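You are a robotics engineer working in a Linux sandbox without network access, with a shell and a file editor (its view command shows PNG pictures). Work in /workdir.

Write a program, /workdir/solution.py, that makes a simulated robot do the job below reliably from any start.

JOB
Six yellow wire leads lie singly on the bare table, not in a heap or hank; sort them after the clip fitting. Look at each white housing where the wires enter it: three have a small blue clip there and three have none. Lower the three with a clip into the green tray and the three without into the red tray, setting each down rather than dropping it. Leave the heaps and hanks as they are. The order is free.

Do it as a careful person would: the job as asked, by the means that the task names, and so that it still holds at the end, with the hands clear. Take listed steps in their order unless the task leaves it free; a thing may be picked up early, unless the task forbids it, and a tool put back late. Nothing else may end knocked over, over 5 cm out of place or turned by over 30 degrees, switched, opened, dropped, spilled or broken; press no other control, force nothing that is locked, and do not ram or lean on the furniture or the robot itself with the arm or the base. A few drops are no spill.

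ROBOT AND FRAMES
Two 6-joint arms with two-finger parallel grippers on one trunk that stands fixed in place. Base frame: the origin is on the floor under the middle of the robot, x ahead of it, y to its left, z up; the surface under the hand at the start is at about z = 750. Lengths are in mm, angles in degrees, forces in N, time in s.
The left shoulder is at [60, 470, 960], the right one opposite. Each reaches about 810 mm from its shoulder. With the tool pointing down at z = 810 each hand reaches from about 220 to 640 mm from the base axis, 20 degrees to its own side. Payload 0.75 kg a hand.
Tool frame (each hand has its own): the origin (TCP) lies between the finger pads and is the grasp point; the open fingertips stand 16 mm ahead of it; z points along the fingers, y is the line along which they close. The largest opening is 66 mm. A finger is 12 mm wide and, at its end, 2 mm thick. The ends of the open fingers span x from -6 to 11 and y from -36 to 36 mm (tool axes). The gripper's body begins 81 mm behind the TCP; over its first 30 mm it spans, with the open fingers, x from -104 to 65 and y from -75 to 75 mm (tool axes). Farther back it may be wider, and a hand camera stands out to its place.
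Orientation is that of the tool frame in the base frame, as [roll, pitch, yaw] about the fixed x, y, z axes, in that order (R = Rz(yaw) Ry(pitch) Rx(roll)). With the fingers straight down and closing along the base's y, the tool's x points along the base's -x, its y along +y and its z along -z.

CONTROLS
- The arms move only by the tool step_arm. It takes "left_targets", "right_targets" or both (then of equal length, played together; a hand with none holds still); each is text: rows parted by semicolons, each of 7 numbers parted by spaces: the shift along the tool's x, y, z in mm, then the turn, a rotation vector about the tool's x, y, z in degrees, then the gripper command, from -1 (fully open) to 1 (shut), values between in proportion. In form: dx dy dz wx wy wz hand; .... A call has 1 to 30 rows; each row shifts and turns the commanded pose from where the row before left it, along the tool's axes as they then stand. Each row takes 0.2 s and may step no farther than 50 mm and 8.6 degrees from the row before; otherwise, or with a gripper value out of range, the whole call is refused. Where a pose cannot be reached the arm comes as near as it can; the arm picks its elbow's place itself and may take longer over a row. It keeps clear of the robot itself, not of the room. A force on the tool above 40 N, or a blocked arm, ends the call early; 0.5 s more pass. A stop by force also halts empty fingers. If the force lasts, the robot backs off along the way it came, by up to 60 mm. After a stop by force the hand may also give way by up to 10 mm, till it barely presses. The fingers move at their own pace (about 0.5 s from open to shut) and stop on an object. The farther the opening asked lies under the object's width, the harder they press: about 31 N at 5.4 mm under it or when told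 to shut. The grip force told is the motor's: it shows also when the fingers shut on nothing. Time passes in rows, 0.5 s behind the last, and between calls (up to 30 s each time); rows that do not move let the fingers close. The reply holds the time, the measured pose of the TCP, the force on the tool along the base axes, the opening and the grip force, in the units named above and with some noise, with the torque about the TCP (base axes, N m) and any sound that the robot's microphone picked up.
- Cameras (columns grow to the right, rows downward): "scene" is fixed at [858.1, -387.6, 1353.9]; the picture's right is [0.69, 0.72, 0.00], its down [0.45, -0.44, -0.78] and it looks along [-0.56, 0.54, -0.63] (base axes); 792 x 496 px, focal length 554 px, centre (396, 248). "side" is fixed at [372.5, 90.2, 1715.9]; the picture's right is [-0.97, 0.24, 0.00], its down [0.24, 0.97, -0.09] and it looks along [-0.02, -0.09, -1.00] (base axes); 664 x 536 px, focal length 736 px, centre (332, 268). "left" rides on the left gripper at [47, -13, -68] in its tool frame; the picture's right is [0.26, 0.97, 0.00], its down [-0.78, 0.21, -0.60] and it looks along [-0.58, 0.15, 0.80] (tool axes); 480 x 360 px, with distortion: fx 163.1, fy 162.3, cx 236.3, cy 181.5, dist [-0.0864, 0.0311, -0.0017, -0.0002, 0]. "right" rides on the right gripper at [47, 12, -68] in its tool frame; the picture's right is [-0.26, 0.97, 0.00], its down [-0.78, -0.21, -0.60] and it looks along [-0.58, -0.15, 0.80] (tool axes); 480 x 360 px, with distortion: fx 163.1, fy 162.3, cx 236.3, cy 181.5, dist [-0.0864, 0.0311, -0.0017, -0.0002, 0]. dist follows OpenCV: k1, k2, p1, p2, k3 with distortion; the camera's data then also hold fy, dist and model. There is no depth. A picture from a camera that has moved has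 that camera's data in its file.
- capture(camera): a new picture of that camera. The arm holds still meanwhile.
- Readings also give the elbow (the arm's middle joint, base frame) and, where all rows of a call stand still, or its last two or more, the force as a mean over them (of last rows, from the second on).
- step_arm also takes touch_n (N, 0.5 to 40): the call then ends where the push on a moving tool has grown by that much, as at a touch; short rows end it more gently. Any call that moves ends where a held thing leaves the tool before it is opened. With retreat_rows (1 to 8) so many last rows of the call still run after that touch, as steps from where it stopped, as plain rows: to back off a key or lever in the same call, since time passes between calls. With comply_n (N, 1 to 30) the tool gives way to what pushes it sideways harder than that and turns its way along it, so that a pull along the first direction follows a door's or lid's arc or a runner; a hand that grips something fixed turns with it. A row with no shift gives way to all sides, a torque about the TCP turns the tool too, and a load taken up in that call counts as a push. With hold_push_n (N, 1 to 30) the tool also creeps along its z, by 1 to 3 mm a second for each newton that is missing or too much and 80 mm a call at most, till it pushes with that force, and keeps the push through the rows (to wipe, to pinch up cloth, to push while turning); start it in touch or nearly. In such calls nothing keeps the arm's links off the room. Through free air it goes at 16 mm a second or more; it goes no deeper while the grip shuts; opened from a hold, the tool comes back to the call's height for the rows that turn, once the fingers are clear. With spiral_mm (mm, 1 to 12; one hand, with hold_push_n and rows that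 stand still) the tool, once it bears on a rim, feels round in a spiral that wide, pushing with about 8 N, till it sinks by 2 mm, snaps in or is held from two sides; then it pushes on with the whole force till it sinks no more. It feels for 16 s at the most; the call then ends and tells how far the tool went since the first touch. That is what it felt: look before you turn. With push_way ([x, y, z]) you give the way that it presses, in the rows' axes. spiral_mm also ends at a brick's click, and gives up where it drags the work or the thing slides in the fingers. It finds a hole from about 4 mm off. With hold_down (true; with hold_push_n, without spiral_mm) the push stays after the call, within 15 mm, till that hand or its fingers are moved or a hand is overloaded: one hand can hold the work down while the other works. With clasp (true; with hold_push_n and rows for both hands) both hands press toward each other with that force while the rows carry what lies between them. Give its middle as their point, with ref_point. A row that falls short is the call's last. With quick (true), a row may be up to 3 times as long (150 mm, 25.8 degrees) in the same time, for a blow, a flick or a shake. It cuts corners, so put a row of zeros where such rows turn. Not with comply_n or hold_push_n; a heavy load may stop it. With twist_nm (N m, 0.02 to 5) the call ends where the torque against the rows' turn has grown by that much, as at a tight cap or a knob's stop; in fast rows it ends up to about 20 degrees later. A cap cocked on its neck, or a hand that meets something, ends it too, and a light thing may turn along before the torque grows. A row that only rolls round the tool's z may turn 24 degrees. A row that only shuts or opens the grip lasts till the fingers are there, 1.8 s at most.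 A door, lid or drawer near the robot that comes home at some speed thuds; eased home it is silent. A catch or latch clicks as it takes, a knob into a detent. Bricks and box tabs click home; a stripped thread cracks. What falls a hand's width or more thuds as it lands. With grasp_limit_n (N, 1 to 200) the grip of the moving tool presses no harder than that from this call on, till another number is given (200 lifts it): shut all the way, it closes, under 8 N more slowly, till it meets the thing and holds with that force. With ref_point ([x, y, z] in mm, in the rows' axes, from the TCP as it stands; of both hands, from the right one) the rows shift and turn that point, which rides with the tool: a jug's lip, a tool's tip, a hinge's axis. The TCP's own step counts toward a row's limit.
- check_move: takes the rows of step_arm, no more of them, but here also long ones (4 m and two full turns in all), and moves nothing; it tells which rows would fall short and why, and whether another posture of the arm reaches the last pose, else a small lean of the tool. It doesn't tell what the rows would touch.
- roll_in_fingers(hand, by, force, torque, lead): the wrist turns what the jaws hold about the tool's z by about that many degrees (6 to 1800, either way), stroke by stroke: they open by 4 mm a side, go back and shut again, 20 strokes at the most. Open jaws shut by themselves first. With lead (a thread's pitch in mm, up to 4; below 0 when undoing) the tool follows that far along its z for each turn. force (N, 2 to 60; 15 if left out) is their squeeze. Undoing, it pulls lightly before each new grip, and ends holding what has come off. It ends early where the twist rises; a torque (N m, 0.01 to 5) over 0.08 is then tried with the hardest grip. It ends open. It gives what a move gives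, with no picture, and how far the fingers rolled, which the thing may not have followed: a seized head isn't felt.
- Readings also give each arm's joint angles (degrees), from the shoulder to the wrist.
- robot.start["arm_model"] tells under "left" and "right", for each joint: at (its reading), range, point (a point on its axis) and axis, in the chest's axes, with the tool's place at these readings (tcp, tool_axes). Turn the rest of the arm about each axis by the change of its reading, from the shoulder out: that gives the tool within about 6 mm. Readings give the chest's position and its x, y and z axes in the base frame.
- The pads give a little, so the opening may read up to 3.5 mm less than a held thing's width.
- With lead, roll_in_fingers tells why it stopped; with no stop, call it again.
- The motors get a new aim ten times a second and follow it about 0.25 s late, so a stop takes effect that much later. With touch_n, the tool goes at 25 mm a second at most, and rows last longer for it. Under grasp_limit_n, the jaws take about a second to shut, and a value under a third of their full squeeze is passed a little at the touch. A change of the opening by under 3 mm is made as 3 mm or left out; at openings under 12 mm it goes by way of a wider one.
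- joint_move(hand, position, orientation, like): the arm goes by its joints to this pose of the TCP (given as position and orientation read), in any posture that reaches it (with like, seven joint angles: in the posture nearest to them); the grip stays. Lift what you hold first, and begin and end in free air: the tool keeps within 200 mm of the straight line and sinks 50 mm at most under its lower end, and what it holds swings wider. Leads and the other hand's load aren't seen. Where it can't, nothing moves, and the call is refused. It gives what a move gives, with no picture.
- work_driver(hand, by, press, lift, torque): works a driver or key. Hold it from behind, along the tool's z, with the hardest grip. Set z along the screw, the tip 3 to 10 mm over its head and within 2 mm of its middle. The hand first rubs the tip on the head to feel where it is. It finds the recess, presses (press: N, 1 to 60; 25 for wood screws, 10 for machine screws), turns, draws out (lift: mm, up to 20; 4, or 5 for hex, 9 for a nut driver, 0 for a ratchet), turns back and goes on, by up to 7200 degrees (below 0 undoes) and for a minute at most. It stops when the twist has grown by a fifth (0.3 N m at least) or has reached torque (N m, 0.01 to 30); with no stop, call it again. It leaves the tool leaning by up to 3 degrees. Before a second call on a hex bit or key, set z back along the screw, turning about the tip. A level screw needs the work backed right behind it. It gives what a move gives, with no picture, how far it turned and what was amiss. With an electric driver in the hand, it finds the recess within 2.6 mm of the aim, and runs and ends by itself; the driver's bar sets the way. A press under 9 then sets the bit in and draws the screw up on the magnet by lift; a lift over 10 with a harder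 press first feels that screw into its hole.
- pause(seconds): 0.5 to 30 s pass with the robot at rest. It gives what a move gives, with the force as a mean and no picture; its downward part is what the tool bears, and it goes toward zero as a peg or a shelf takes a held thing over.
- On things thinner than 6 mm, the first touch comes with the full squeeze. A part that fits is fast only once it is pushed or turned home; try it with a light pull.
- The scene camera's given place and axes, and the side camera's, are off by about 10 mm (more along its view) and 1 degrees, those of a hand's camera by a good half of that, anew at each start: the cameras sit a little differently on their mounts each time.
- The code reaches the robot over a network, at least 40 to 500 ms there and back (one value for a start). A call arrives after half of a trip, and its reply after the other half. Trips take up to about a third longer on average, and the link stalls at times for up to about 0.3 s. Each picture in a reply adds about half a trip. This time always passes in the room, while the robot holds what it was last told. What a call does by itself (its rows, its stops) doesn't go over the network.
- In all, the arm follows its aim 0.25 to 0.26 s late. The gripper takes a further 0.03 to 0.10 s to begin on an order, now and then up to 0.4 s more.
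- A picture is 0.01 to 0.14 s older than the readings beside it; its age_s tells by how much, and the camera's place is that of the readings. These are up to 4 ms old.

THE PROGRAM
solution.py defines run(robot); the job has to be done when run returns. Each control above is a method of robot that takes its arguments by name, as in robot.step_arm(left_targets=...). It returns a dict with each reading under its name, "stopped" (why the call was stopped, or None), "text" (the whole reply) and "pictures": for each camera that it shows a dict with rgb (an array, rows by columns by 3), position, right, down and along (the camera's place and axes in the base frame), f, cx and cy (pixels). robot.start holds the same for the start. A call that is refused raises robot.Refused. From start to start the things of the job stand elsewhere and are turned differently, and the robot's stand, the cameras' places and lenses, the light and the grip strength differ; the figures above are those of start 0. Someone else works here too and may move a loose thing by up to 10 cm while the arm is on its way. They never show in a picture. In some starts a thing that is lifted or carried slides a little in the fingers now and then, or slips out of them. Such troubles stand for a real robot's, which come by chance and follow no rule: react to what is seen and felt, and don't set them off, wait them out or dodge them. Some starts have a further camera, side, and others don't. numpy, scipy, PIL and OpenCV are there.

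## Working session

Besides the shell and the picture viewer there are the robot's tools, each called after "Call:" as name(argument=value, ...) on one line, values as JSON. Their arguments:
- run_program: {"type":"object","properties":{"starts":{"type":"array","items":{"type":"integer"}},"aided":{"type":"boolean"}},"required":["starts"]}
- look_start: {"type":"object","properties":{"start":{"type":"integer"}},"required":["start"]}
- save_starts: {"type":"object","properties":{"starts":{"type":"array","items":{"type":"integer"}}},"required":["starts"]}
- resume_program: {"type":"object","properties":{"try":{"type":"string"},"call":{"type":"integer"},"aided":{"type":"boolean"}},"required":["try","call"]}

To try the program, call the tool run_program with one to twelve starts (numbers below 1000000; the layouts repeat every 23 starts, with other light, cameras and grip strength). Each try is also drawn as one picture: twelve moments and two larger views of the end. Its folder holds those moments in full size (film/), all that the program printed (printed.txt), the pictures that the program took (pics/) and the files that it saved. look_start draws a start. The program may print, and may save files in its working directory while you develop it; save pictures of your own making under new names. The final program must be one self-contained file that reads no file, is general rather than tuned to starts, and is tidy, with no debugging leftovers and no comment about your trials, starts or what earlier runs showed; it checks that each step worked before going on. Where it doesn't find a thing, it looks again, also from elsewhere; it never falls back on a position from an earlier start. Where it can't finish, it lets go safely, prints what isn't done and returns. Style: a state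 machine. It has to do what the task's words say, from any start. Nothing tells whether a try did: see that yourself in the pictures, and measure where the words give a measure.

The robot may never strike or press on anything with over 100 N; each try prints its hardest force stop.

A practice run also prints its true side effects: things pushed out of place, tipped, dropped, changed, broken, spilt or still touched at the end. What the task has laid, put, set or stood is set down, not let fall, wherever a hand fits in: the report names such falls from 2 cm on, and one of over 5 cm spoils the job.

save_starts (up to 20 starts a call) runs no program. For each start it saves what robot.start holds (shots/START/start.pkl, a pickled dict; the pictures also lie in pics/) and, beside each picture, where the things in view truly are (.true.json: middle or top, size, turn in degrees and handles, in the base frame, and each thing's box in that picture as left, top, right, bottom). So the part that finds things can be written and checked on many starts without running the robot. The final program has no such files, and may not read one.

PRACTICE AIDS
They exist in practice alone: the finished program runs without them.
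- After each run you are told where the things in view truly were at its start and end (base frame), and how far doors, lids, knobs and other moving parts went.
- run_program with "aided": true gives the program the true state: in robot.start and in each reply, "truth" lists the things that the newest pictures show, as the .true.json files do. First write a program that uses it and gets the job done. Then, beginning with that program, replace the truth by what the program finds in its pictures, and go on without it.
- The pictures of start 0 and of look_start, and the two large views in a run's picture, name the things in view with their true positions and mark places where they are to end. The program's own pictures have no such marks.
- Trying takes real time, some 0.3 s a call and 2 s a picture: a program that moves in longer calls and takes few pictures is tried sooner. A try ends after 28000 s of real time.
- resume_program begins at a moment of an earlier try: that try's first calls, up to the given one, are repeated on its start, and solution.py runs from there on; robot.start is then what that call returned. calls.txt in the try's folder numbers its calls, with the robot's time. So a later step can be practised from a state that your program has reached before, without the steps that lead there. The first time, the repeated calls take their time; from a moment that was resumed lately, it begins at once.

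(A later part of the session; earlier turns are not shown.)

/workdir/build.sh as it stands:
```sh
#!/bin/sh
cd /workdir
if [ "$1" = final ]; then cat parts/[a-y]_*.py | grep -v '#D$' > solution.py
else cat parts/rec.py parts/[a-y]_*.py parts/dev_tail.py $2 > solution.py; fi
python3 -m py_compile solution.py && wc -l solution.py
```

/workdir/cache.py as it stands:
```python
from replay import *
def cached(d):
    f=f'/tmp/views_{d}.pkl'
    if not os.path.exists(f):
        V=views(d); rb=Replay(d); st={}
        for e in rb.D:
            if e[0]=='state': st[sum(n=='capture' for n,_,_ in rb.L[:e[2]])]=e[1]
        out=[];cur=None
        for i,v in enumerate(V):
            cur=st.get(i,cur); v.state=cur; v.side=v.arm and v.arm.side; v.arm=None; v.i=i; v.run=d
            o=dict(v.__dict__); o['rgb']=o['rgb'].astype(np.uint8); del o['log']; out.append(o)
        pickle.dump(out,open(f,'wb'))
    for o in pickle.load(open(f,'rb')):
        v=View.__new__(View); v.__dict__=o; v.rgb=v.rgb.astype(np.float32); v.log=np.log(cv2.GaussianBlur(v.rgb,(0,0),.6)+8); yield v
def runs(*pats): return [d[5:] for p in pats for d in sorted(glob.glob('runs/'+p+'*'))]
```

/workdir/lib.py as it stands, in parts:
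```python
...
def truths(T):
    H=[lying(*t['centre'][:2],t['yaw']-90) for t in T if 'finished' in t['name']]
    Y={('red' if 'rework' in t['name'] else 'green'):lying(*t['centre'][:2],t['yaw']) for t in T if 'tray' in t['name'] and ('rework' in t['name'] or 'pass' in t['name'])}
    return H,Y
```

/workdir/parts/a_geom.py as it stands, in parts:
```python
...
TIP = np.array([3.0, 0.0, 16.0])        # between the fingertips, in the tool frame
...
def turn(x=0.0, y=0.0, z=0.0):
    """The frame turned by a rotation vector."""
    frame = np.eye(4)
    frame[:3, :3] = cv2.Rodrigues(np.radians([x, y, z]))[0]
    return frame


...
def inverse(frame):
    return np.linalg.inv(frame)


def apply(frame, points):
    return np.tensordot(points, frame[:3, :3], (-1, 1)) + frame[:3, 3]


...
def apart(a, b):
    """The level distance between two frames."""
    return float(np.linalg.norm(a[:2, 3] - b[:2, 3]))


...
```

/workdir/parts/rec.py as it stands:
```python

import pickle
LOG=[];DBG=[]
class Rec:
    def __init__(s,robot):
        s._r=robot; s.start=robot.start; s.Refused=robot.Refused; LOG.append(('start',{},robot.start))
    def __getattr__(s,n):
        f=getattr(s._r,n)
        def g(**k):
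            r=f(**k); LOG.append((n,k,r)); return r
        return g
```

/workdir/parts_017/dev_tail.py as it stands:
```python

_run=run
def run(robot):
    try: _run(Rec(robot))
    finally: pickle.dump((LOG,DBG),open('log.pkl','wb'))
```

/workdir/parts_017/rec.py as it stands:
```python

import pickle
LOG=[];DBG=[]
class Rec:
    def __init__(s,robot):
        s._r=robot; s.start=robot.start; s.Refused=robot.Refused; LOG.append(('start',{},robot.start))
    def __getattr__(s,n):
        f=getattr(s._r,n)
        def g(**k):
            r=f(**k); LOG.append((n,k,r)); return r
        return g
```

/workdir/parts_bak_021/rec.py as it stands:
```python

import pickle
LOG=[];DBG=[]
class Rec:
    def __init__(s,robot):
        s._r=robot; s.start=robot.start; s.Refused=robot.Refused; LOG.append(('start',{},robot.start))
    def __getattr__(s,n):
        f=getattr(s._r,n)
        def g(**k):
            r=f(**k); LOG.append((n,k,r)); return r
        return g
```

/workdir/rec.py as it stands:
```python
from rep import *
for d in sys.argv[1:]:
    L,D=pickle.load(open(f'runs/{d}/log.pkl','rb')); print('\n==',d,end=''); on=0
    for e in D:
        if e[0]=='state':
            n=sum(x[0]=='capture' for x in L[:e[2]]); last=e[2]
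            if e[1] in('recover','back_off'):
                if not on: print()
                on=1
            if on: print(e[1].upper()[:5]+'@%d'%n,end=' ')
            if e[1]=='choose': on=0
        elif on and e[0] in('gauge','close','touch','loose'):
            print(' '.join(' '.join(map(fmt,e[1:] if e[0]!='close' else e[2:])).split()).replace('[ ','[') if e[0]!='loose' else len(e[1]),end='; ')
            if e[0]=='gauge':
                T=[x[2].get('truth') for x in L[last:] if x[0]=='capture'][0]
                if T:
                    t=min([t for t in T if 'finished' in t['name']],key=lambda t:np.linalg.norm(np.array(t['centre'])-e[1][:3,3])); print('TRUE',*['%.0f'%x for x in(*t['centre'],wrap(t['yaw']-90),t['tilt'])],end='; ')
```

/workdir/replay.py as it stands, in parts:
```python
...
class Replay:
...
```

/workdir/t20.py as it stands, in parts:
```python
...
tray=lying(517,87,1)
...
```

View /workdir/v/m.png

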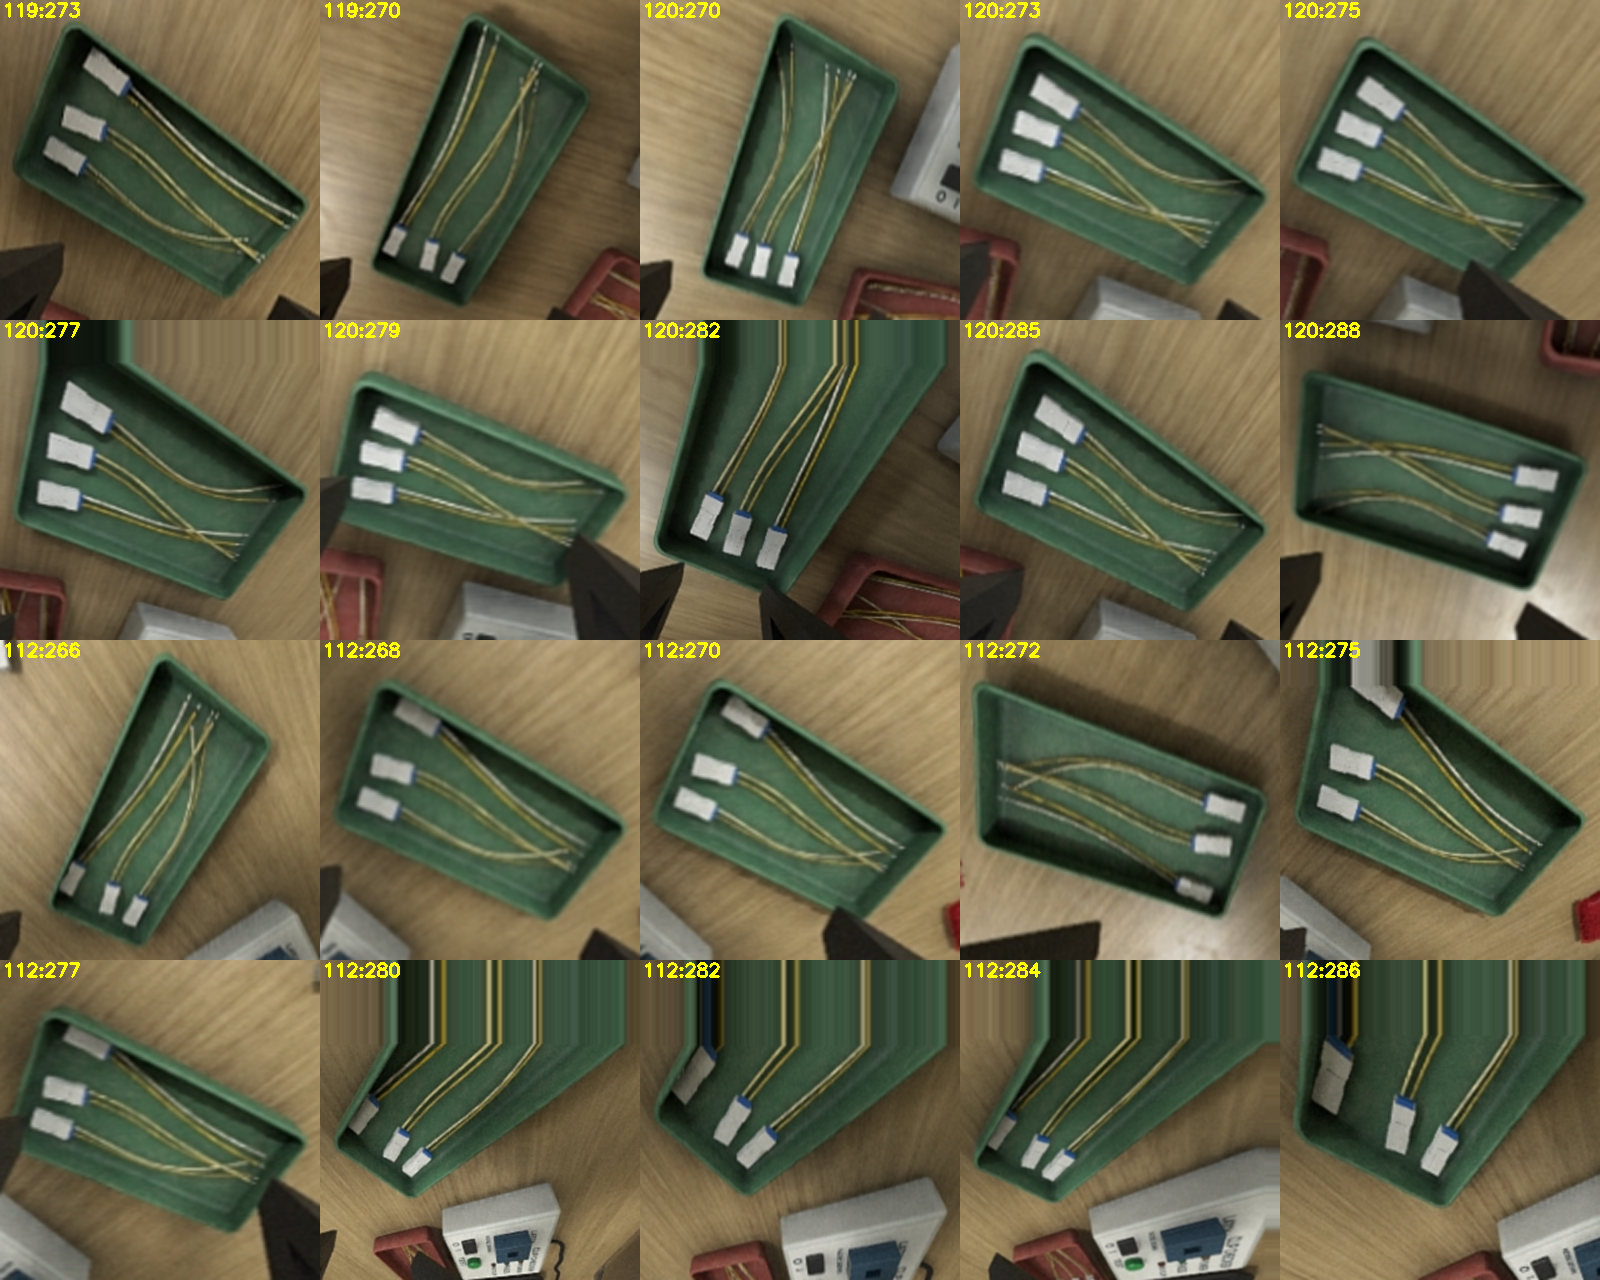

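View /workdir/v/a.png

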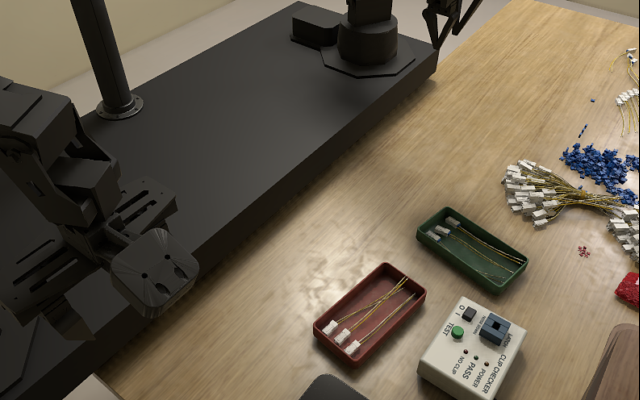

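```bash
cd /workdir && ./build.sh
```

```text
1336 solution.py
```

Call:
run_program(starts=[119,112,120], aided=true)

```text
start 119: the program ran to its end; ended at 400 s after 239 calls; force stops 0; side effects: none; picture: runs/030_start119/film.png
truly, at the start (base frame, mm): finished wire lead middle [350.0, 132.0, 754.0], turned 0.0 degrees; pass tray middle [481.0, 141.0, 763.0], turned 169.0 degrees; finished wire lead middle [350.0, -88.0, 754.0], turned 0.0 degrees; rework tray middle [420.0, -61.0, 763.0], turned -97.0 degrees; finished wire lead middle [290.0, 132.0, 754.0], turned 0.0 degrees; finished wire lead middle [290.0, -88.0, 754.0], turned 0.0 degrees; finished wire lead middle [230.0, 132.0, 754.0], turned 0.0 degrees; finished wire lead middle [230.0, -88.0, 754.0], turned 0.0 degrees; flexible wire lead middle [525.0, 310.0, 783.0], turned 122.0 degrees; flexible wire lead middle [551.0, 310.0, 775.0], turned 135.0 degrees; banded lead hank middle [561.0, 342.0, 769.0], turned -90.0 degrees; checker power switch middle [538.0, 3.0, 791.0], turned to -12.0 degrees (shut -12.0, open 12.0); parts scale tare button middle [439.0, -314.0, 769.0], slid to -0.0 (shut 0.0, open 2.0); checker test key middle [538.0, -35.0, 794.0], slid to -0.0 (shut 0.0, open 3.0); parts scale middle [525.0, -259.0, 759.0], turned -90.0 degrees; clip checker middle [565.0, -35.0, 778.0], turned -90.0 degrees
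truly, at the end (base frame, mm): finished wire lead middle [424.0, 158.0, 759.0], turned 90.0 degrees; pass tray middle [482.0, 141.0, 763.0], turned 168.0 degrees; finished wire lead middle [410.0, -117.0, 758.0], turned 171.0 degrees; rework tray middle [420.0, -57.0, 763.0], turned -98.0 degrees; finished wire lead middle [418.0, 133.0, 758.0], turned 77.0 degrees; finished wire lead middle [430.0, -119.0, 759.0], turned 172.0 degrees; finished wire lead middle [430.0, 182.0, 758.0], turned 72.0 degrees; finished wire lead middle [390.0, -115.0, 758.0], turned 177.0 degrees; parts scale tare button middle [439.0, -314.0, 769.0], slid to -0.0 (shut 0.0, open 2.0); flexible wire lead middle [525.0, 310.0, 783.0], turned 122.0 degrees; banded lead hank middle [561.0, 342.0, 769.0], turned -90.0 degrees; parts scale middle [525.0, -259.0, 759.0], turned -90.0 degrees; flexible wire lead middle [551.0, 310.0, 775.0], turned 135.0 degrees; retainer clip middle [549.0, 486.0, 765.0], turned -82.0 degrees; retainer clip middle [561.0, 473.0, 761.0], turned -169.0 degrees; retainer clip middle [564.0, 463.0, 756.0], turned -124.0 degrees
truly, parts that move: checker power switch turns from -12 (shut) to 12 (open) degrees: -12 at the start, -12 to -12 on the way, -12 at the end; parts scale tare button slides from 0 (shut) to 2 (open) mm: -0 at the start, -0 to -0 on the way, -0 at the end; checker test key slides from 0 (shut) to 3 (open) mm: -0 at the start, -0 to -0 on the way, -0 at the end
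Done: three leads with a clip lie in the green tray, three without in the red one.

start 112: the program ran to its end; ended at 382 s after 235 calls; force stops 0; side effects: none; picture: runs/030_start112/film.png
truly, at the start (base frame, mm): finished wire lead middle [350.0, 132.0, 754.0], turned 0.0 degrees; pass tray middle [559.0, 144.0, 763.0], turned 24.0 degrees; finished wire lead middle [350.0, -88.0, 754.0], turned 0.0 degrees; rework tray middle [453.0, -77.0, 763.0], turned -90.0 degrees; finished wire lead middle [290.0, 132.0, 754.0], turned 0.0 degrees; finished wire lead middle [290.0, -88.0, 754.0], turned 0.0 degrees; finished wire lead middle [230.0, 132.0, 754.0], turned 0.0 degrees; finished wire lead middle [230.0, -88.0, 754.0], turned 0.0 degrees; flexible wire lead middle [525.0, 310.0, 783.0], turned 122.0 degrees; flexible wire lead middle [551.0, 310.0, 775.0], turned 135.0 degrees; banded lead hank middle [561.0, 342.0, 769.0], turned -90.0 degrees; checker power switch middle [538.0, 3.0, 791.0], turned to -12.0 degrees (shut -12.0, open 12.0); checker test key middle [538.0, -35.0, 794.0], slid to -0.0 (shut 0.0, open 3.0); clip checker middle [565.0, -35.0, 778.0], turned -90.0 degrees; parts scale tare button middle [439.0, -314.0, 769.0], slid to -0.0 (shut 0.0, open 2.0); retainer clip middle [590.0, 410.0, 752.0], turned -80.0 degrees
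truly, at the end (base frame, mm): finished wire lead middle [501.0, 124.0, 758.0], turned 124.0 degrees; pass tray middle [556.0, 150.0, 763.0], turned 23.0 degrees; finished wire lead middle [451.0, -138.0, 758.0], turned 176.0 degrees; rework tray middle [451.0, -77.0, 763.0], turned -91.0 degrees; finished wire lead middle [514.0, 97.0, 759.0], turned 118.0 degrees; finished wire lead middle [472.0, -141.0, 758.0], turned 179.0 degrees; finished wire lead middle [493.0, 143.0, 758.0], turned 111.0 degrees; finished wire lead middle [429.0, -140.0, 758.0], turned -176.0 degrees; parts scale tare button middle [439.0, -314.0, 769.0], slid to -0.0 (shut 0.0, open 2.0); flexible wire lead middle [525.0, 310.0, 783.0], turned 122.0 degrees; banded lead hank middle [561.0, 342.0, 769.0], turned -90.0 degrees; flexible wire lead middle [551.0, 310.0, 775.0], turned 135.0 degrees; parts scale middle [525.0, -259.0, 759.0], turned -90.0 degrees; retainer clip middle [564.0, 463.0, 756.0], turned -124.0 degrees; retainer clip middle [576.0, 477.0, 771.0], turned 53.0 degrees; retainer clip middle [590.0, 410.0, 752.0], turned -80.0 degrees
truly, parts that move: checker power switch turns from -12 (shut) to 12 (open) degrees: -12 at the start, -12 to -12 on the way, -12 at the end; checker test key slides from 0 (shut) to 3 (open) mm: -0 at the start, -0 to -0 on the way, -0 at the end; parts scale tare button slides from 0 (shut) to 2 (open) mm: -0 at the start, -0 to -0 on the way, -0 at the end
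Done: three leads with a clip lie in the green tray, three without in the red one.

start 120: the program ran to its end; ended at 439 s after 254 calls; force stops 0; side effects: none; picture: runs/030_start120/film.png
truly, at the start (base frame, mm): finished wire lead middle [450.0, 182.0, 754.0], turned 0.0 degrees; pass tray middle [598.0, 155.0, 763.0], turned 177.0 degrees; finished wire lead middle [450.0, -38.0, 754.0], turned 0.0 degrees; rework tray middle [538.0, -4.0, 763.0], turned -86.0 degrees; finished wire lead middle [390.0, 182.0, 754.0], turned 0.0 degrees; finished wire lead middle [390.0, -38.0, 754.0], turned 0.0 degrees; finished wire lead middle [330.0, 182.0, 754.0], turned 0.0 degrees; finished wire lead middle [330.0, -38.0, 754.0], turned 0.0 degrees; retainer clip middle [330.0, 172.0, 755.0], turned 0.0 degrees; parts scale tare button middle [539.0, -264.0, 769.0], slid to -0.0 (shut 0.0, open 2.0); checker test key middle [638.0, 15.0, 794.0], slid to -0.0 (shut 0.0, open 3.0); checker power switch middle [638.0, 53.0, 791.0], turned to -12.0 degrees (shut -12.0, open 12.0); parts scale middle [625.0, -209.0, 759.0], turned -90.0 degrees; clip checker middle [665.0, 15.0, 778.0], turned -90.0 degrees
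truly, at the end (base frame, mm): finished wire lead middle [538.0, 156.0, 758.0], turned 95.0 degrees; pass tray middle [598.0, 153.0, 763.0], turned 178.0 degrees; finished wire lead middle [552.0, -63.0, 759.0], turned -173.0 degrees; rework tray middle [535.0, -4.0, 763.0], turned -86.0 degrees; finished wire lead middle [542.0, 176.0, 758.0], turned 85.0 degrees; finished wire lead middle [530.0, -67.0, 758.0], turned -178.0 degrees; finished wire lead middle [538.0, 129.0, 759.0], turned 101.0 degrees; finished wire lead middle [564.0, -65.0, 758.0], turned -170.0 degrees; parts scale tare button middle [539.0, -264.0, 769.0], slid to -0.0 (shut 0.0, open 2.0); flexible wire lead middle [625.0, 360.0, 783.0], turned 122.0 degrees; banded lead hank middle [661.0, 392.0, 769.0], turned -90.0 degrees; flexible wire lead middle [651.0, 360.0, 775.0], turned 135.0 degrees; parts scale middle [625.0, -209.0, 759.0], turned -90.0 degrees
truly, parts that move: parts scale tare button slides from 0 (shut) to 2 (open) mm: -0 at the start, -0 to -0 on the way, -0 at the end; checker test key slides from 0 (shut) to 3 (open) mm: -0 at the start, -0 to -0 on the way, -0 at the end; checker power switch turns from -12 (shut) to 12 (open) degrees: -12 at the start, -12 to -12 on the way, -12 at the end
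Trying again: the lead doesn't lie well in its tray
Done: three leads with a clip lie in the green tray, three without in the red one.
```

```bash
cd /workdir && cat > t22.py <<'EOF'
from cache import *
R=[]
for d in runs(*sys.argv[1:]):
    rb=Replay(d); D=rb.D; st=''
    for i,e in enumerate(D):
        if e[0]=='plan': b=e[5]
        if e[0]=='move': mv=e
        if e[0]=='touch' and st=='set_down': touch=e[1]; last=mv
        if e[0]=='state':
            st=e[1]
            if st=='verify':
                r=next(r for n,k,r in rb.L[e[2]:] if n=='capture'); H,Y=truths(r['truth'])
                tip=apply(last[2],TIP); tray=min(Y.values(),key=lambda t:np.linalg.norm(t[:3,3]-tip))
                if apply(inverse(tray),tip)[0]*b[0,3]<0: tray=tray@turn(z=180)
                h=min((inverse(tray)@h for h in H),key=lambda h:apart(h,b)); s=-np.sign(b[0,3])
                Rm=tray[:3,:3].T
                R.append((d[2:],last[1][0],np.r_[b[:2,3]*s,(Rm@(apply(last[3],TIP)-tip))[:2]*s,(Rm@touch)[:2]*s,(h[:2,3]-b[:2,3])*s]))
for side in 'lr':
    M=np.array([r[2] for r in R if r[1]==side]); print(side,len(M),'\n mean',M.mean(0),'\n sd  ',M.std(0),'\n max ',M.max(0),'\n min ',M.min(0))
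    print(' corr',np.corrcoef(M[:,4],M[:,6])[0,1],np.corrcoef(M[:,5],M[:,7])[0,1])
for r in R:
    if r[2][6]>3.5 or abs(r[2][7])>5.5: print(*r)
EOF
python3 t22.py 021 023_start101 024 028 030
```

```text
l 51 
 mean [-62.36   0.36   0.68  -0.20   1.15  -0.11   0.90  -0.53] 
 sd   [  0.56  16.17   0.85   0.91   1.25   2.08   1.68   2.19] 
 max  [-61.21  21.00   2.70   2.42   3.81   9.93   3.83   5.38] 
 min  [-64.00 -21.00  -1.12  -2.19  -2.31  -4.13  -3.14  -4.03]
 corr 0.4849805767378317 0.40398808031595373
r 51 
 mean [-62.72   0.65   0.83  -0.29   1.43  -0.44   0.20   0.16] 
 sd   [  0.25  16.21   0.96   1.20   1.64   1.85   1.52   2.25] 
 max  [-61.64  21.00   2.69   2.36   4.87   3.08   2.93   7.00] 
 min  [-62.97 -24.00  -2.09  -4.60  -3.63  -5.04  -4.17  -5.00]
 corr 0.6748026635342232 0.7288200743176075
1_start39 l [-62.83  18.00   1.39   0.26   3.81  -2.13   3.58  -4.03]
3_start101 l [-62.32   0.00   2.70   0.17   3.45   0.28   3.83  -1.89]
4_start108 r [-62.96  -6.00   1.22   0.32  -0.18   3.02  -1.04   7.00]
```

```bash
cd /workdir && cat build.sh && wc -l parts/*.py && md5sum final_v2.py solution.py && cat parts/f_job.py
```

```text
#!/bin/sh
cd /workdir
if [ "$1" = final ]; then cat parts/[a-y]_*.py | grep -v '#D$' > solution.py
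else cat parts/rec.py parts/[a-y]_*.py parts/dev_tail.py $2 > solution.py; fi
python3 -m py_compile solution.py && wc -l solution.py
  130 parts/a_geom.py
  139 parts/arm0.py
  365 parts/b_see.py
  212 parts/c_arm.py
   57 parts/d_cal.py
    5 parts/dev_tail.py
  100 parts/e_plan.py
   25 parts/exp1.py
  456 parts/f_job.py
   11 parts/rec.py
 1500 total
c4b3e76e9298cd8f33cb5e23a38e9333  final_v2.py
e429b78cadfbfe87c15c02afbc4a8118  solution.py


# ----------------------------------------------------------- state machine

class Unfinished(Exception):
    """The job can't be taken any further."""


class Sorter:
    """Each state is a method that does one step, checks it and returns the next state."""

    def __init__(self, robot):
        self.robot = robot
        self.arms = [Arm(robot, side) for side in ("left", "right")]
        self.uncalibrated = list(self.arms)
        self.arm = None                          # the one that works; the other waits aside
        self.outlooks = [name for name in robot.start["pictures"] if name not in ("left", "right")]
        self.outlooks += itertools.product((0, 110, -110), self.arms)
        self.unsearched = (self.outlooks[:-4] + ["red", "green"] + self.outlooks[-4:]) * 2
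        self.trays = {}
        self.sorted = {"red": [], "green": []}   # the housings' frames, in their tray's frame
        self.stacked = {"red": [], "green": []}  # those of them that lie on top of another
        self.spots = []                          # where single housings were seen
        self.passed = []                         # what proved to be no lead for this job
        self.lead = None
        self.troubles = 0

    def run(self, state):
        while state:
            DBG.append(('state', state.__name__, len(LOG)))  #D
            try:
                state = state()
            except (Blocked, self.robot.Refused) as error:
                self.trouble(str(error))
                state = self.back_off

    def trouble(self, what):
        self.troubles += 1
        if self.troubles > 30:
            raise Unfinished(what)
        print("Trying again:", what)

    def look_again(self, why):
        """The state that looks for the lead anew; after several tries, the other leads go first."""
        self.trouble(why)
        self.lead.tries += 1
        if self.lead.tries > 3:
            self.passed.append(self.lead.frame)
            return self.choose
        return self.inspect if self.lead.eye is None else self.recover

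    def use(self, arm):
        if self.arm not in (None, arm):
            self.arm.park()
        self.arm = arm

    def nearest_arm(self, frame):
        return min(self.arms, key=lambda arm: np.linalg.norm(arm.shoulder - frame[:3, 3]))

    def yaw_for(self, point, twist):
        """The hand's yaw over a point, with its wrist turned from the middle by a twist."""
        return heading(point - self.arm.shoulder) + 180 + self.arm.sign * twist

    def across(self, frame, twist, give=45):
        """The hand's yaw, near a twist, at which a lead lies across the picture whichever way it points."""
        wanted = self.yaw_for(frame[:3, 3], twist)
        return wanted + np.clip(wrap(plan_of(frame)[2] + 90 - wanted, 180), -give, give)

    def look_at(self, point, distance, yaw, ahead=0.0, aside=0.0):
        self.arm.travel(self.arm.viewpoint(point + apply(turn(z=yaw), [ahead, aside, 0]), distance, yaw))
        self.arm.grip(Arm.OPEN)
        return self.arm.look()

    def overview(self, outlook):
        """A picture of the table from a fixed camera, or from high up with a hand's."""
        if isinstance(outlook, str):
            self.use(None)
            return View(self.robot.capture(camera=outlook)["pictures"][outlook])
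        twist, arm = outlook
        self.use(arm)
        point = np.array([420, arm.sign * 130, TABLE])
        return self.look_at(point, 340, self.yaw_for(point, twist))

    def note_tray(self, view, colour):
        """Brings a tray's frame up to date from a view; tells whether that shows it."""
        old = self.trays.get(colour)
        found = find_tray(view, colour, old)
        if found is not None:
            flipped = old is not None and found[0][:3, 0] @ old[:3, 0] < 0
            self.trays[colour] = found[0] @ turn(z=180 * flipped)
        return found is not None

    def note_trays(self, view):
        return [colour for colour in self.sorted if self.note_tray(view, colour)]

    def note_spots(self, frames):
        frames = unexplained(frames, self.passed, 25)
        self.spots = frames + unexplained(self.spots, frames, 30)

    def in_tray(self, colour):
        return [self.trays[colour] @ berth for berth in self.sorted[colour]]

    def seen_in(self, view, colour):
        return housings_in(view, self.trays[colour]) + self.stacked[colour]

    def all_sorted(self):
        return all(len(berths) >= EACH for berths in self.sorted.values())

    def others(self):
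        return self.spots + self.in_tray("red") + self.in_tray("green")

    def place(self):
        """Where the lead in hand is to lie."""
        return shift(z=self.lead.felt) @ self.trays[self.lead.colour] @ self.lead.berth

    def let_go(self):
        self.arm.grip(RELEASE)
        self.arm.move(self.arm.tool @ shift(z=-CARRY), pace=8, rest=0)

    # ---- states: finding things

    def survey(self):
        """Finds both trays."""
        for arm in self.arms:
            arm.park()
        self.arm, seen = None, set()
        for outlook in self.outlooks:
            seen.update(self.note_trays(self.overview(outlook)))
            if len(seen) == len(self.sorted):
                return self.calibrate
        raise Unfinished("a tray isn't to be seen")

    def calibrate(self):
        """A hand looks at the tray on its side, and the table before it, from places far apart."""
        if not self.uncalibrated:
            return self.choose
        arm = self.uncalibrated[0]
        self.use(arm)
        colour = min(self.trays, key=lambda c: np.linalg.norm(self.trays[c][:3, 3] - arm.shoulder))
        middle = self.trays[colour][:3, 3] - [70, 0, 0]
        views = []
        for twist, distance, aside in ((0, 320, -90), (0, 280, 90), (-75, 300, 0),
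                                       (30, 230, 0), (85, 300, 70), (85, 300, -70)):
            yaw = self.yaw_for(middle, twist + 10 * (self.troubles % 5))
            views.append(self.look_at(middle, distance, yaw, aside=aside))
        agreed = calibrate(arm, views, self.trays)
        for view in (arm.corrected(view, arm.zero) for view in views):
            self.note_tray(view, colour)
            if agreed:
                self.note_spots([f for f in single_housings(view, view.frame, 280) if self.nearest_arm(f) is arm])
        if agreed:
            self.uncalibrated.remove(arm)
        else:
            self.trouble(f"the {arm.side} hand's pictures don't agree")
        return self.calibrate

    def choose(self):
        self.lead = None
        if self.all_sorted():
            return self.count
        if not self.spots:
            return self.search
        self.spots.sort(key=lambda spot: spot[0, 3] + 160 * (self.nearest_arm(spot) is not self.arm))
        self.use(self.nearest_arm(self.spots[0]))
        self.lead = Lead(self.spots.pop(0))
        return self.inspect

    def search(self):
        """Looks all over the table, and round the trays, for the leads that are still missing."""
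        if not self.unsearched:
            raise Unfinished("no further single lead is to be seen")
        outlook, self.passed = self.unsearched.pop(0), []
        if outlook in self.trays:
            self.lead = Lead(self.trays[outlook])
            self.use(self.nearest_arm(self.lead.frame))
            return self.recover
        self.note_spots(single_housings(self.overview(outlook), lying(400, 0, 0), 400))
        return self.choose

    def inspect(self):
        """Looks at the whole lead from above, to see that it lies singly and how its wires run."""
        lead = self.lead
        for twist, aside in ((110, 0), (110, 110), (110, -110), (-110, 0)):
            view = self.look_at(lead.frame[:3, 3], 240, self.across(lead.frame, twist), aside=aside)
            self.note_trays(view)
            seen = sorted(single_housings(view, lead.frame, 140), key=lambda frame: apart(frame, lead.frame))
            here = bool(seen) and apart(seen[0], lead.frame) < 40
            self.note_spots(seen[here:])
            if here:
                lead.frame = facing_wires(view, seen[0])
                if in_heap(view, lead.frame, self.trays.values()):
                    break
                clearness, lead.bend = trace_wires([view], lead.frame)
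                DBG.append(('lead', lead.frame, clearness, lead.bend))  #D
                if clearness > CLEAR:
                    self.spots = unexplained(self.spots, [lead.frame], 15)
                    return self.read_clip
        self.passed.append(lead.frame)
        return self.choose

    def read_clip(self):
        """Looks closely at the housing from the side where the wires enter it."""
        arm, lead = self.arm, self.lead
        arm.grip(40)
        for back, aside in ((15, 0), (45, 0), (20, 40), (20, -40)):
            above = lead.frame @ shift(-back, aside, 45 + 25 * (lead.tries % 3))
            arm.travel(arm.leaned(fingers_at(above), above[:3, 3]))
            view = arm.look()
            frame, contrast = fit_housing(view, fit_housing(view, lead.frame, 8, 10)[0], 2, 5)
            blue = blue_area(view, frame)
            DBG.append(('close', frame, contrast, blue, trace_wires([view], frame, 55)[0], plan_of(inverse(lead.frame) @ frame)))  #D
            if contrast > 0.1 and not 3 < blue < 9 and trace_wires([view], frame, 55)[0] > CLEAR:
                lead.bend -= plan_of(inverse(lead.frame) @ frame)[2]
                # One that has fallen may lie with its clip underneath.
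                hidden = lead.colour == "green" or (self.troubles > 0 and len(self.sorted["red"]) >= EACH)
                lead.frame, lead.colour = frame, "green" if blue >= 9 or hidden else "red"
                return self.plan
        return self.look_again("a close look didn't show the housing")

    # ---- states: moving a lead

    def plan(self):
        """Chooses the grasp together with the place in the tray."""
        arm, lead, tray = self.arm, self.lead, self.trays[self.lead.colour]
        handing = 1000 if self.nearest_arm(tray) is arm else 35   # the cost of leaving it to the other arm

        def judge(pitch):
            taking, grasp = plan_grasp(arm, lead, pitch, self.trays.values(), self.others())
            if grasp is None:
                return np.inf, None
            laying, berth = plan_berth(arm, lead, pitch, tray, self.in_tray(lead.colour))
            return taking + min(laying, handing), (pitch, *grasp, berth if laying < handing else None)

        berth = inverse(tray) @ lead.frame
        if lies_within(berth, lead.bend) and berth[2, 3] < TRAY[2] - HOUSING[2]:
            self.sorted[lead.colour].append(berth)
            return self.choose
        cost, plan = cheapest([(pitch ** 2 / 20, pitch) for pitch in range(-40, 41, 10)], judge)
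        if plan is None or len(self.sorted[lead.colour]) >= EACH:
            self.passed.append(lead.frame)
            return self.choose
        lead.pitch, lead.grasp, lead.opening, lead.berth = plan
        DBG.append(('plan', cost, lead.pitch, lead.opening, lean_and_yaw(lead.grasp)[0], lead.berth, lead.berth is not None and lead.berth[2, :2], lead.bend))  #D
        return self.grasp

    def grasp(self):
        arm, lead = self.arm, self.lead
        height = lead.frame[2, 3] - TABLE
        arm.grip(lead.opening)
        arm.move(shift(z=CARRY) @ lead.grasp, pace=15, rest=0)
        felt = arm.touch_down(lead.grasp, depth=10 if height < 12 else 0)
        DBG.append(('touch', arm.tip - apply(lead.grasp, TIP)))  #D
        # The hand's shadow can hide the housing, so the picture isn't believed twice running.
        lead.doubted = not lead.doubted and not shows_housing(arm.look(), lead.frame)
        if felt < 13 and not lead.doubted:
            arm.grip(0)
        if not arm.holds():
            arm.grip(lead.opening)
            return self.look_again("the housing wasn't found between the fingers")
        if lead.eye is None:
            lead.felt = felt
        arm.move(shift(z=felt + 7) @ lead.grasp, pace=5, rest=0)
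        lifted = carried(lying(*plan_of(lead.frame), TABLE + lead.felt + max(height - 25, 2)), lead.pitch)
        arm.move(arm.leaned(lifted, apply(lifted, TIP)), pace=10, rest=1)
        if not arm.holds():
            raise Blocked("the lead slipped out")
        return self.hand_over if lead.berth is None else self.carry

    def carry(self):
        """Takes the lead to just before the tray's end, where the camera sees that end."""
        arm = self.arm
        before = carried(self.place() @ shift(x=-36), self.lead.pitch)
        before[2, 3] += self.place()[2, 3] + CARRY - apply(before, TIP)[2]
        clear = shift(x=max(0, TURNING - arm.tip[0])) @ arm.tool
        arm.move(*(arm.leaned(tool, apply(tool, TIP)) for tool in (clear, before)), pace=20)
        if not arm.holds():
            raise Blocked("the lead slipped out")
        return self.line_up

    def line_up(self):
        """Checks that the tray stands where it did."""
        arm, lead = self.arm, self.lead
        expected = self.place()
        for rise in (50, 80, 90, None):
            if self.note_tray(arm.look(), lead.colour):
                break
            if rise is None:
                self.trouble(f"the {lead.colour} tray isn't where it was")
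                return self.put_back
            arm.rise(rise)
        DBG.append(('line up', plan_of(inverse(expected) @ self.place())))  #D
        if apart(expected, self.place()) < 15 and arm.reaches(fingers_at(self.place(), lead.pitch), slack=12):
            return self.set_down
        self.trouble(f"the {lead.colour} tray isn't quite where it was")
        _, lead.berth = plan_berth(arm, lead, lead.pitch, self.trays[lead.colour], self.in_tray(lead.colour))
        return self.put_back if lead.berth is None else self.carry

    def set_down(self):
        arm, lead, place = self.arm, self.lead, self.place()
        arm.move(carried(place @ shift(x=6), lead.pitch), pace=8, rest=1)
        arm.move(fingers_at(shift(z=17) @ place @ shift(x=4) @ turn(y=-3), lead.pitch), pace=8, rest=0)
        felt = arm.touch_down(fingers_at(place, lead.pitch))
        DBG.append(('touch', arm.tip - place[:3, 3]))  #D
        if felt > 13:
            self.trouble("the lead met the tray's rim")
            lead.berth = shift(*lead.berth[:2, 3] * [-0.04, -0.3]) @ lead.berth
            arm.rise(CARRY - felt)
            return self.carry
        if not arm.holds():
            raise Blocked("the lead slipped out")
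        lead.perched = felt > 5
        self.let_go()
        return self.verify

    def verify(self):
        """Checks from above that the tray has one lead more, and all of it."""
        lead = self.lead
        lead.frame, known = self.place(), self.sorted[lead.colour]
        middle = apply(lead.frame, [45, 0, 0])
        for yaw in (plan_of(lead.frame)[2], self.across(lead.frame, 0)):
            view = self.look_at(middle, 260, yaw)
            if self.note_tray(view, lead.colour):
                seen = self.seen_in(view, lead.colour)
                if len(seen) > len(known):
                    self.sorted[lead.colour] = seen[:len(known) + 1]
                    return self.choose
        self.trouble("the lead doesn't lie well in its tray")
        return self.recover

    def lay_on_table(self, frame):
        arm, lead = self.arm, self.lead
        place = shift(z=lead.felt) @ frame
        arm.move(arm.leaned(carried(place, lead.pitch), apply(place, [0, 0, CARRY])), pace=20)
        arm.touch_down(arm.leaned(fingers_at(place, lead.pitch), place[:3, 3]))
        self.let_go()
        lead.frame = frame

    def free_place(self, wanted):
        """The place on the table, near a frame, that is best for laying the lead down."""
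        def cost(frame):
            along = apply(frame, grid(np.arange(-15, WIRE, 15), [0], [0]))
            room = [outside(tray, TRAY, along).min() for tray in self.trays.values()]
            room += [apart(frame, spot) - 50 for spot in self.spots]
            return apart(frame, wanted) + max(20 - min(room), 0) ** 2

        places = grid(range(260, 460, 15), range(-210, 211, 15))
        return min((lying(x, y, plan_of(wanted)[2]) for x, y in places), key=cost)

    def hand_over(self):
        """Lays the lead between the arms, for the one that reaches its tray."""
        lead, taker = self.lead, self.nearest_arm(self.trays[self.lead.colour])
        self.lay_on_table(self.free_place(lying(320, taker.sign * 20, plan_of(lead.frame)[2])))
        if taker is self.arm:
            raise Unfinished(f"the {lead.colour} tray is out of reach")
        self.use(taker)
        return self.recover

    # ---- states: after a mishap

    def put_back(self):
        self.lay_on_table(self.free_place(self.lead.frame))
        self.spots.append(self.lead.frame)
        self.lead = None
        return self.survey

    def back_off(self):
        """Gets clear after a move that ended early."""
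        arm, lead = self.arm, self.lead
        if lead is None:
            return self.survey
        arm.read(self.robot.pause(seconds=1))
        if arm.holds():
            arm.rise(max(TABLE + lead.felt + CARRY - arm.tip[2], 8))
            return self.hand_over if lead.berth is None else self.carry
        if arm.opening <= RELEASE:
            lead.frame = lying(*arm.tip[:2], lean_and_yaw(arm.tool)[1])
            arm.grip(RELEASE + 3)
        return self.inspect if lead.colour is None else self.recover

    def recover(self):
        """Looks for the lead round the place where the hand last had it."""
        lead = self.lead
        for twist, distance in ((0, 240), (110, 260), (-110, 260), (55, 300)):
            view = self.look_at(lead.frame[:3, 3], distance, self.across(lead.frame, twist))
            self.note_trays(view)
            seen = loose_housings(view, lead.frame, distance - 130, self.trays.values())
            seen = unexplained(seen, self.others() + self.passed, 25)
            DBG.append(('loose', seen))  #D
            if seen:
                nearest = min(seen, key=lambda frame: apart(frame, lead.frame))
                lead.colour = lead.colour if apart(nearest, lead.frame) < 70 else None
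                lead.frame, lead.eye, lead.perched = nearest, view.frame[:3, 3], False
                return self.gauge
        if lead.perched and any(apart(lead.berth, berth) < 2 * HOUSING[1] for berth in self.sorted[lead.colour]):
            # It is nowhere else, so it lies on its neighbour, and the two show as one.
            self.stacked[lead.colour].append(lead.berth)
            self.sorted[lead.colour].append(lead.berth)
        return self.choose

    def gauge(self):
        """Looks at the lead from either side, to see how high its housing and its wires lie."""
        lead = self.lead
        yaw = self.across(lead.frame, 0, give=90)
        middle = apply(lead.frame, [40, 0, 0])
        views = [self.look_at(middle, 230, yaw, ahead) for ahead in (-60, 40)]
        if any(in_heap(view, lead.frame, self.trays.values()) for view in views):
            self.trouble("that lead belongs to a heap")
            self.passed.append(lead.frame)
            return self.choose
        lead.frame, contrast = propped(views, lead.frame, lead.eye)
        clearness, lead.bend = trace_wires(views, lead.frame)
        self.note_trays(views[-1])
        DBG.append(('gauge', lead.frame, lead.frame[2, 0] * WIRE, contrast, clearness, lead.bend))  #D
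        if contrast < 0.1 or clearness < CLEAR / 2:
            self.trouble("two views didn't agree on the lead")
            return self.recover
        return self.read_clip

    # ---- states: ending

    def count(self):
        """Counts the leads in both trays once more, and takes the hands away."""
        for colour in sorted(self.trays, key=lambda c: self.nearest_arm(self.trays[c]) is not self.arm):
            self.use(self.nearest_arm(self.trays[colour]))
            most = []
            for twist in (0, 110, -110):
                tray = self.trays[colour]
                view = self.look_at(tray[:3, 3], 250, self.across(tray, twist))
                if self.note_tray(view, colour):
                    most = max(most, self.seen_in(view, colour), key=len)
                if len(most) >= EACH:
                    break
            self.sorted[colour] = most[:EACH]
        self.use(None)
        return None if self.all_sorted() else self.choose

    def give_up(self):
        """Sets down what a hand still holds, and takes the hands away."""
        with contextlib.suppress(Blocked, self.robot.Refused):
            if self.lead and self.arm.holds():
                self.lay_on_table(self.free_place(self.lead.frame))
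        for arm in self.arms:
            with contextlib.suppress(Blocked, self.robot.Refused):
                arm.grip(max(arm.opening, RELEASE))
                arm.park()


def run(robot):
    sorter = Sorter(robot)
    try:
        sorter.run(sorter.survey)
        print("Done: three leads with a clip lie in the green tray, three without in the red one.")
    except Unfinished as reason:
        sorter.give_up()
        missing = [f"{EACH - len(berths)} in the {colour} tray" for colour, berths in sorter.sorted.items()]
        print(f"Not done, since {reason}. Leads still missing:", " and ".join(missing))
```

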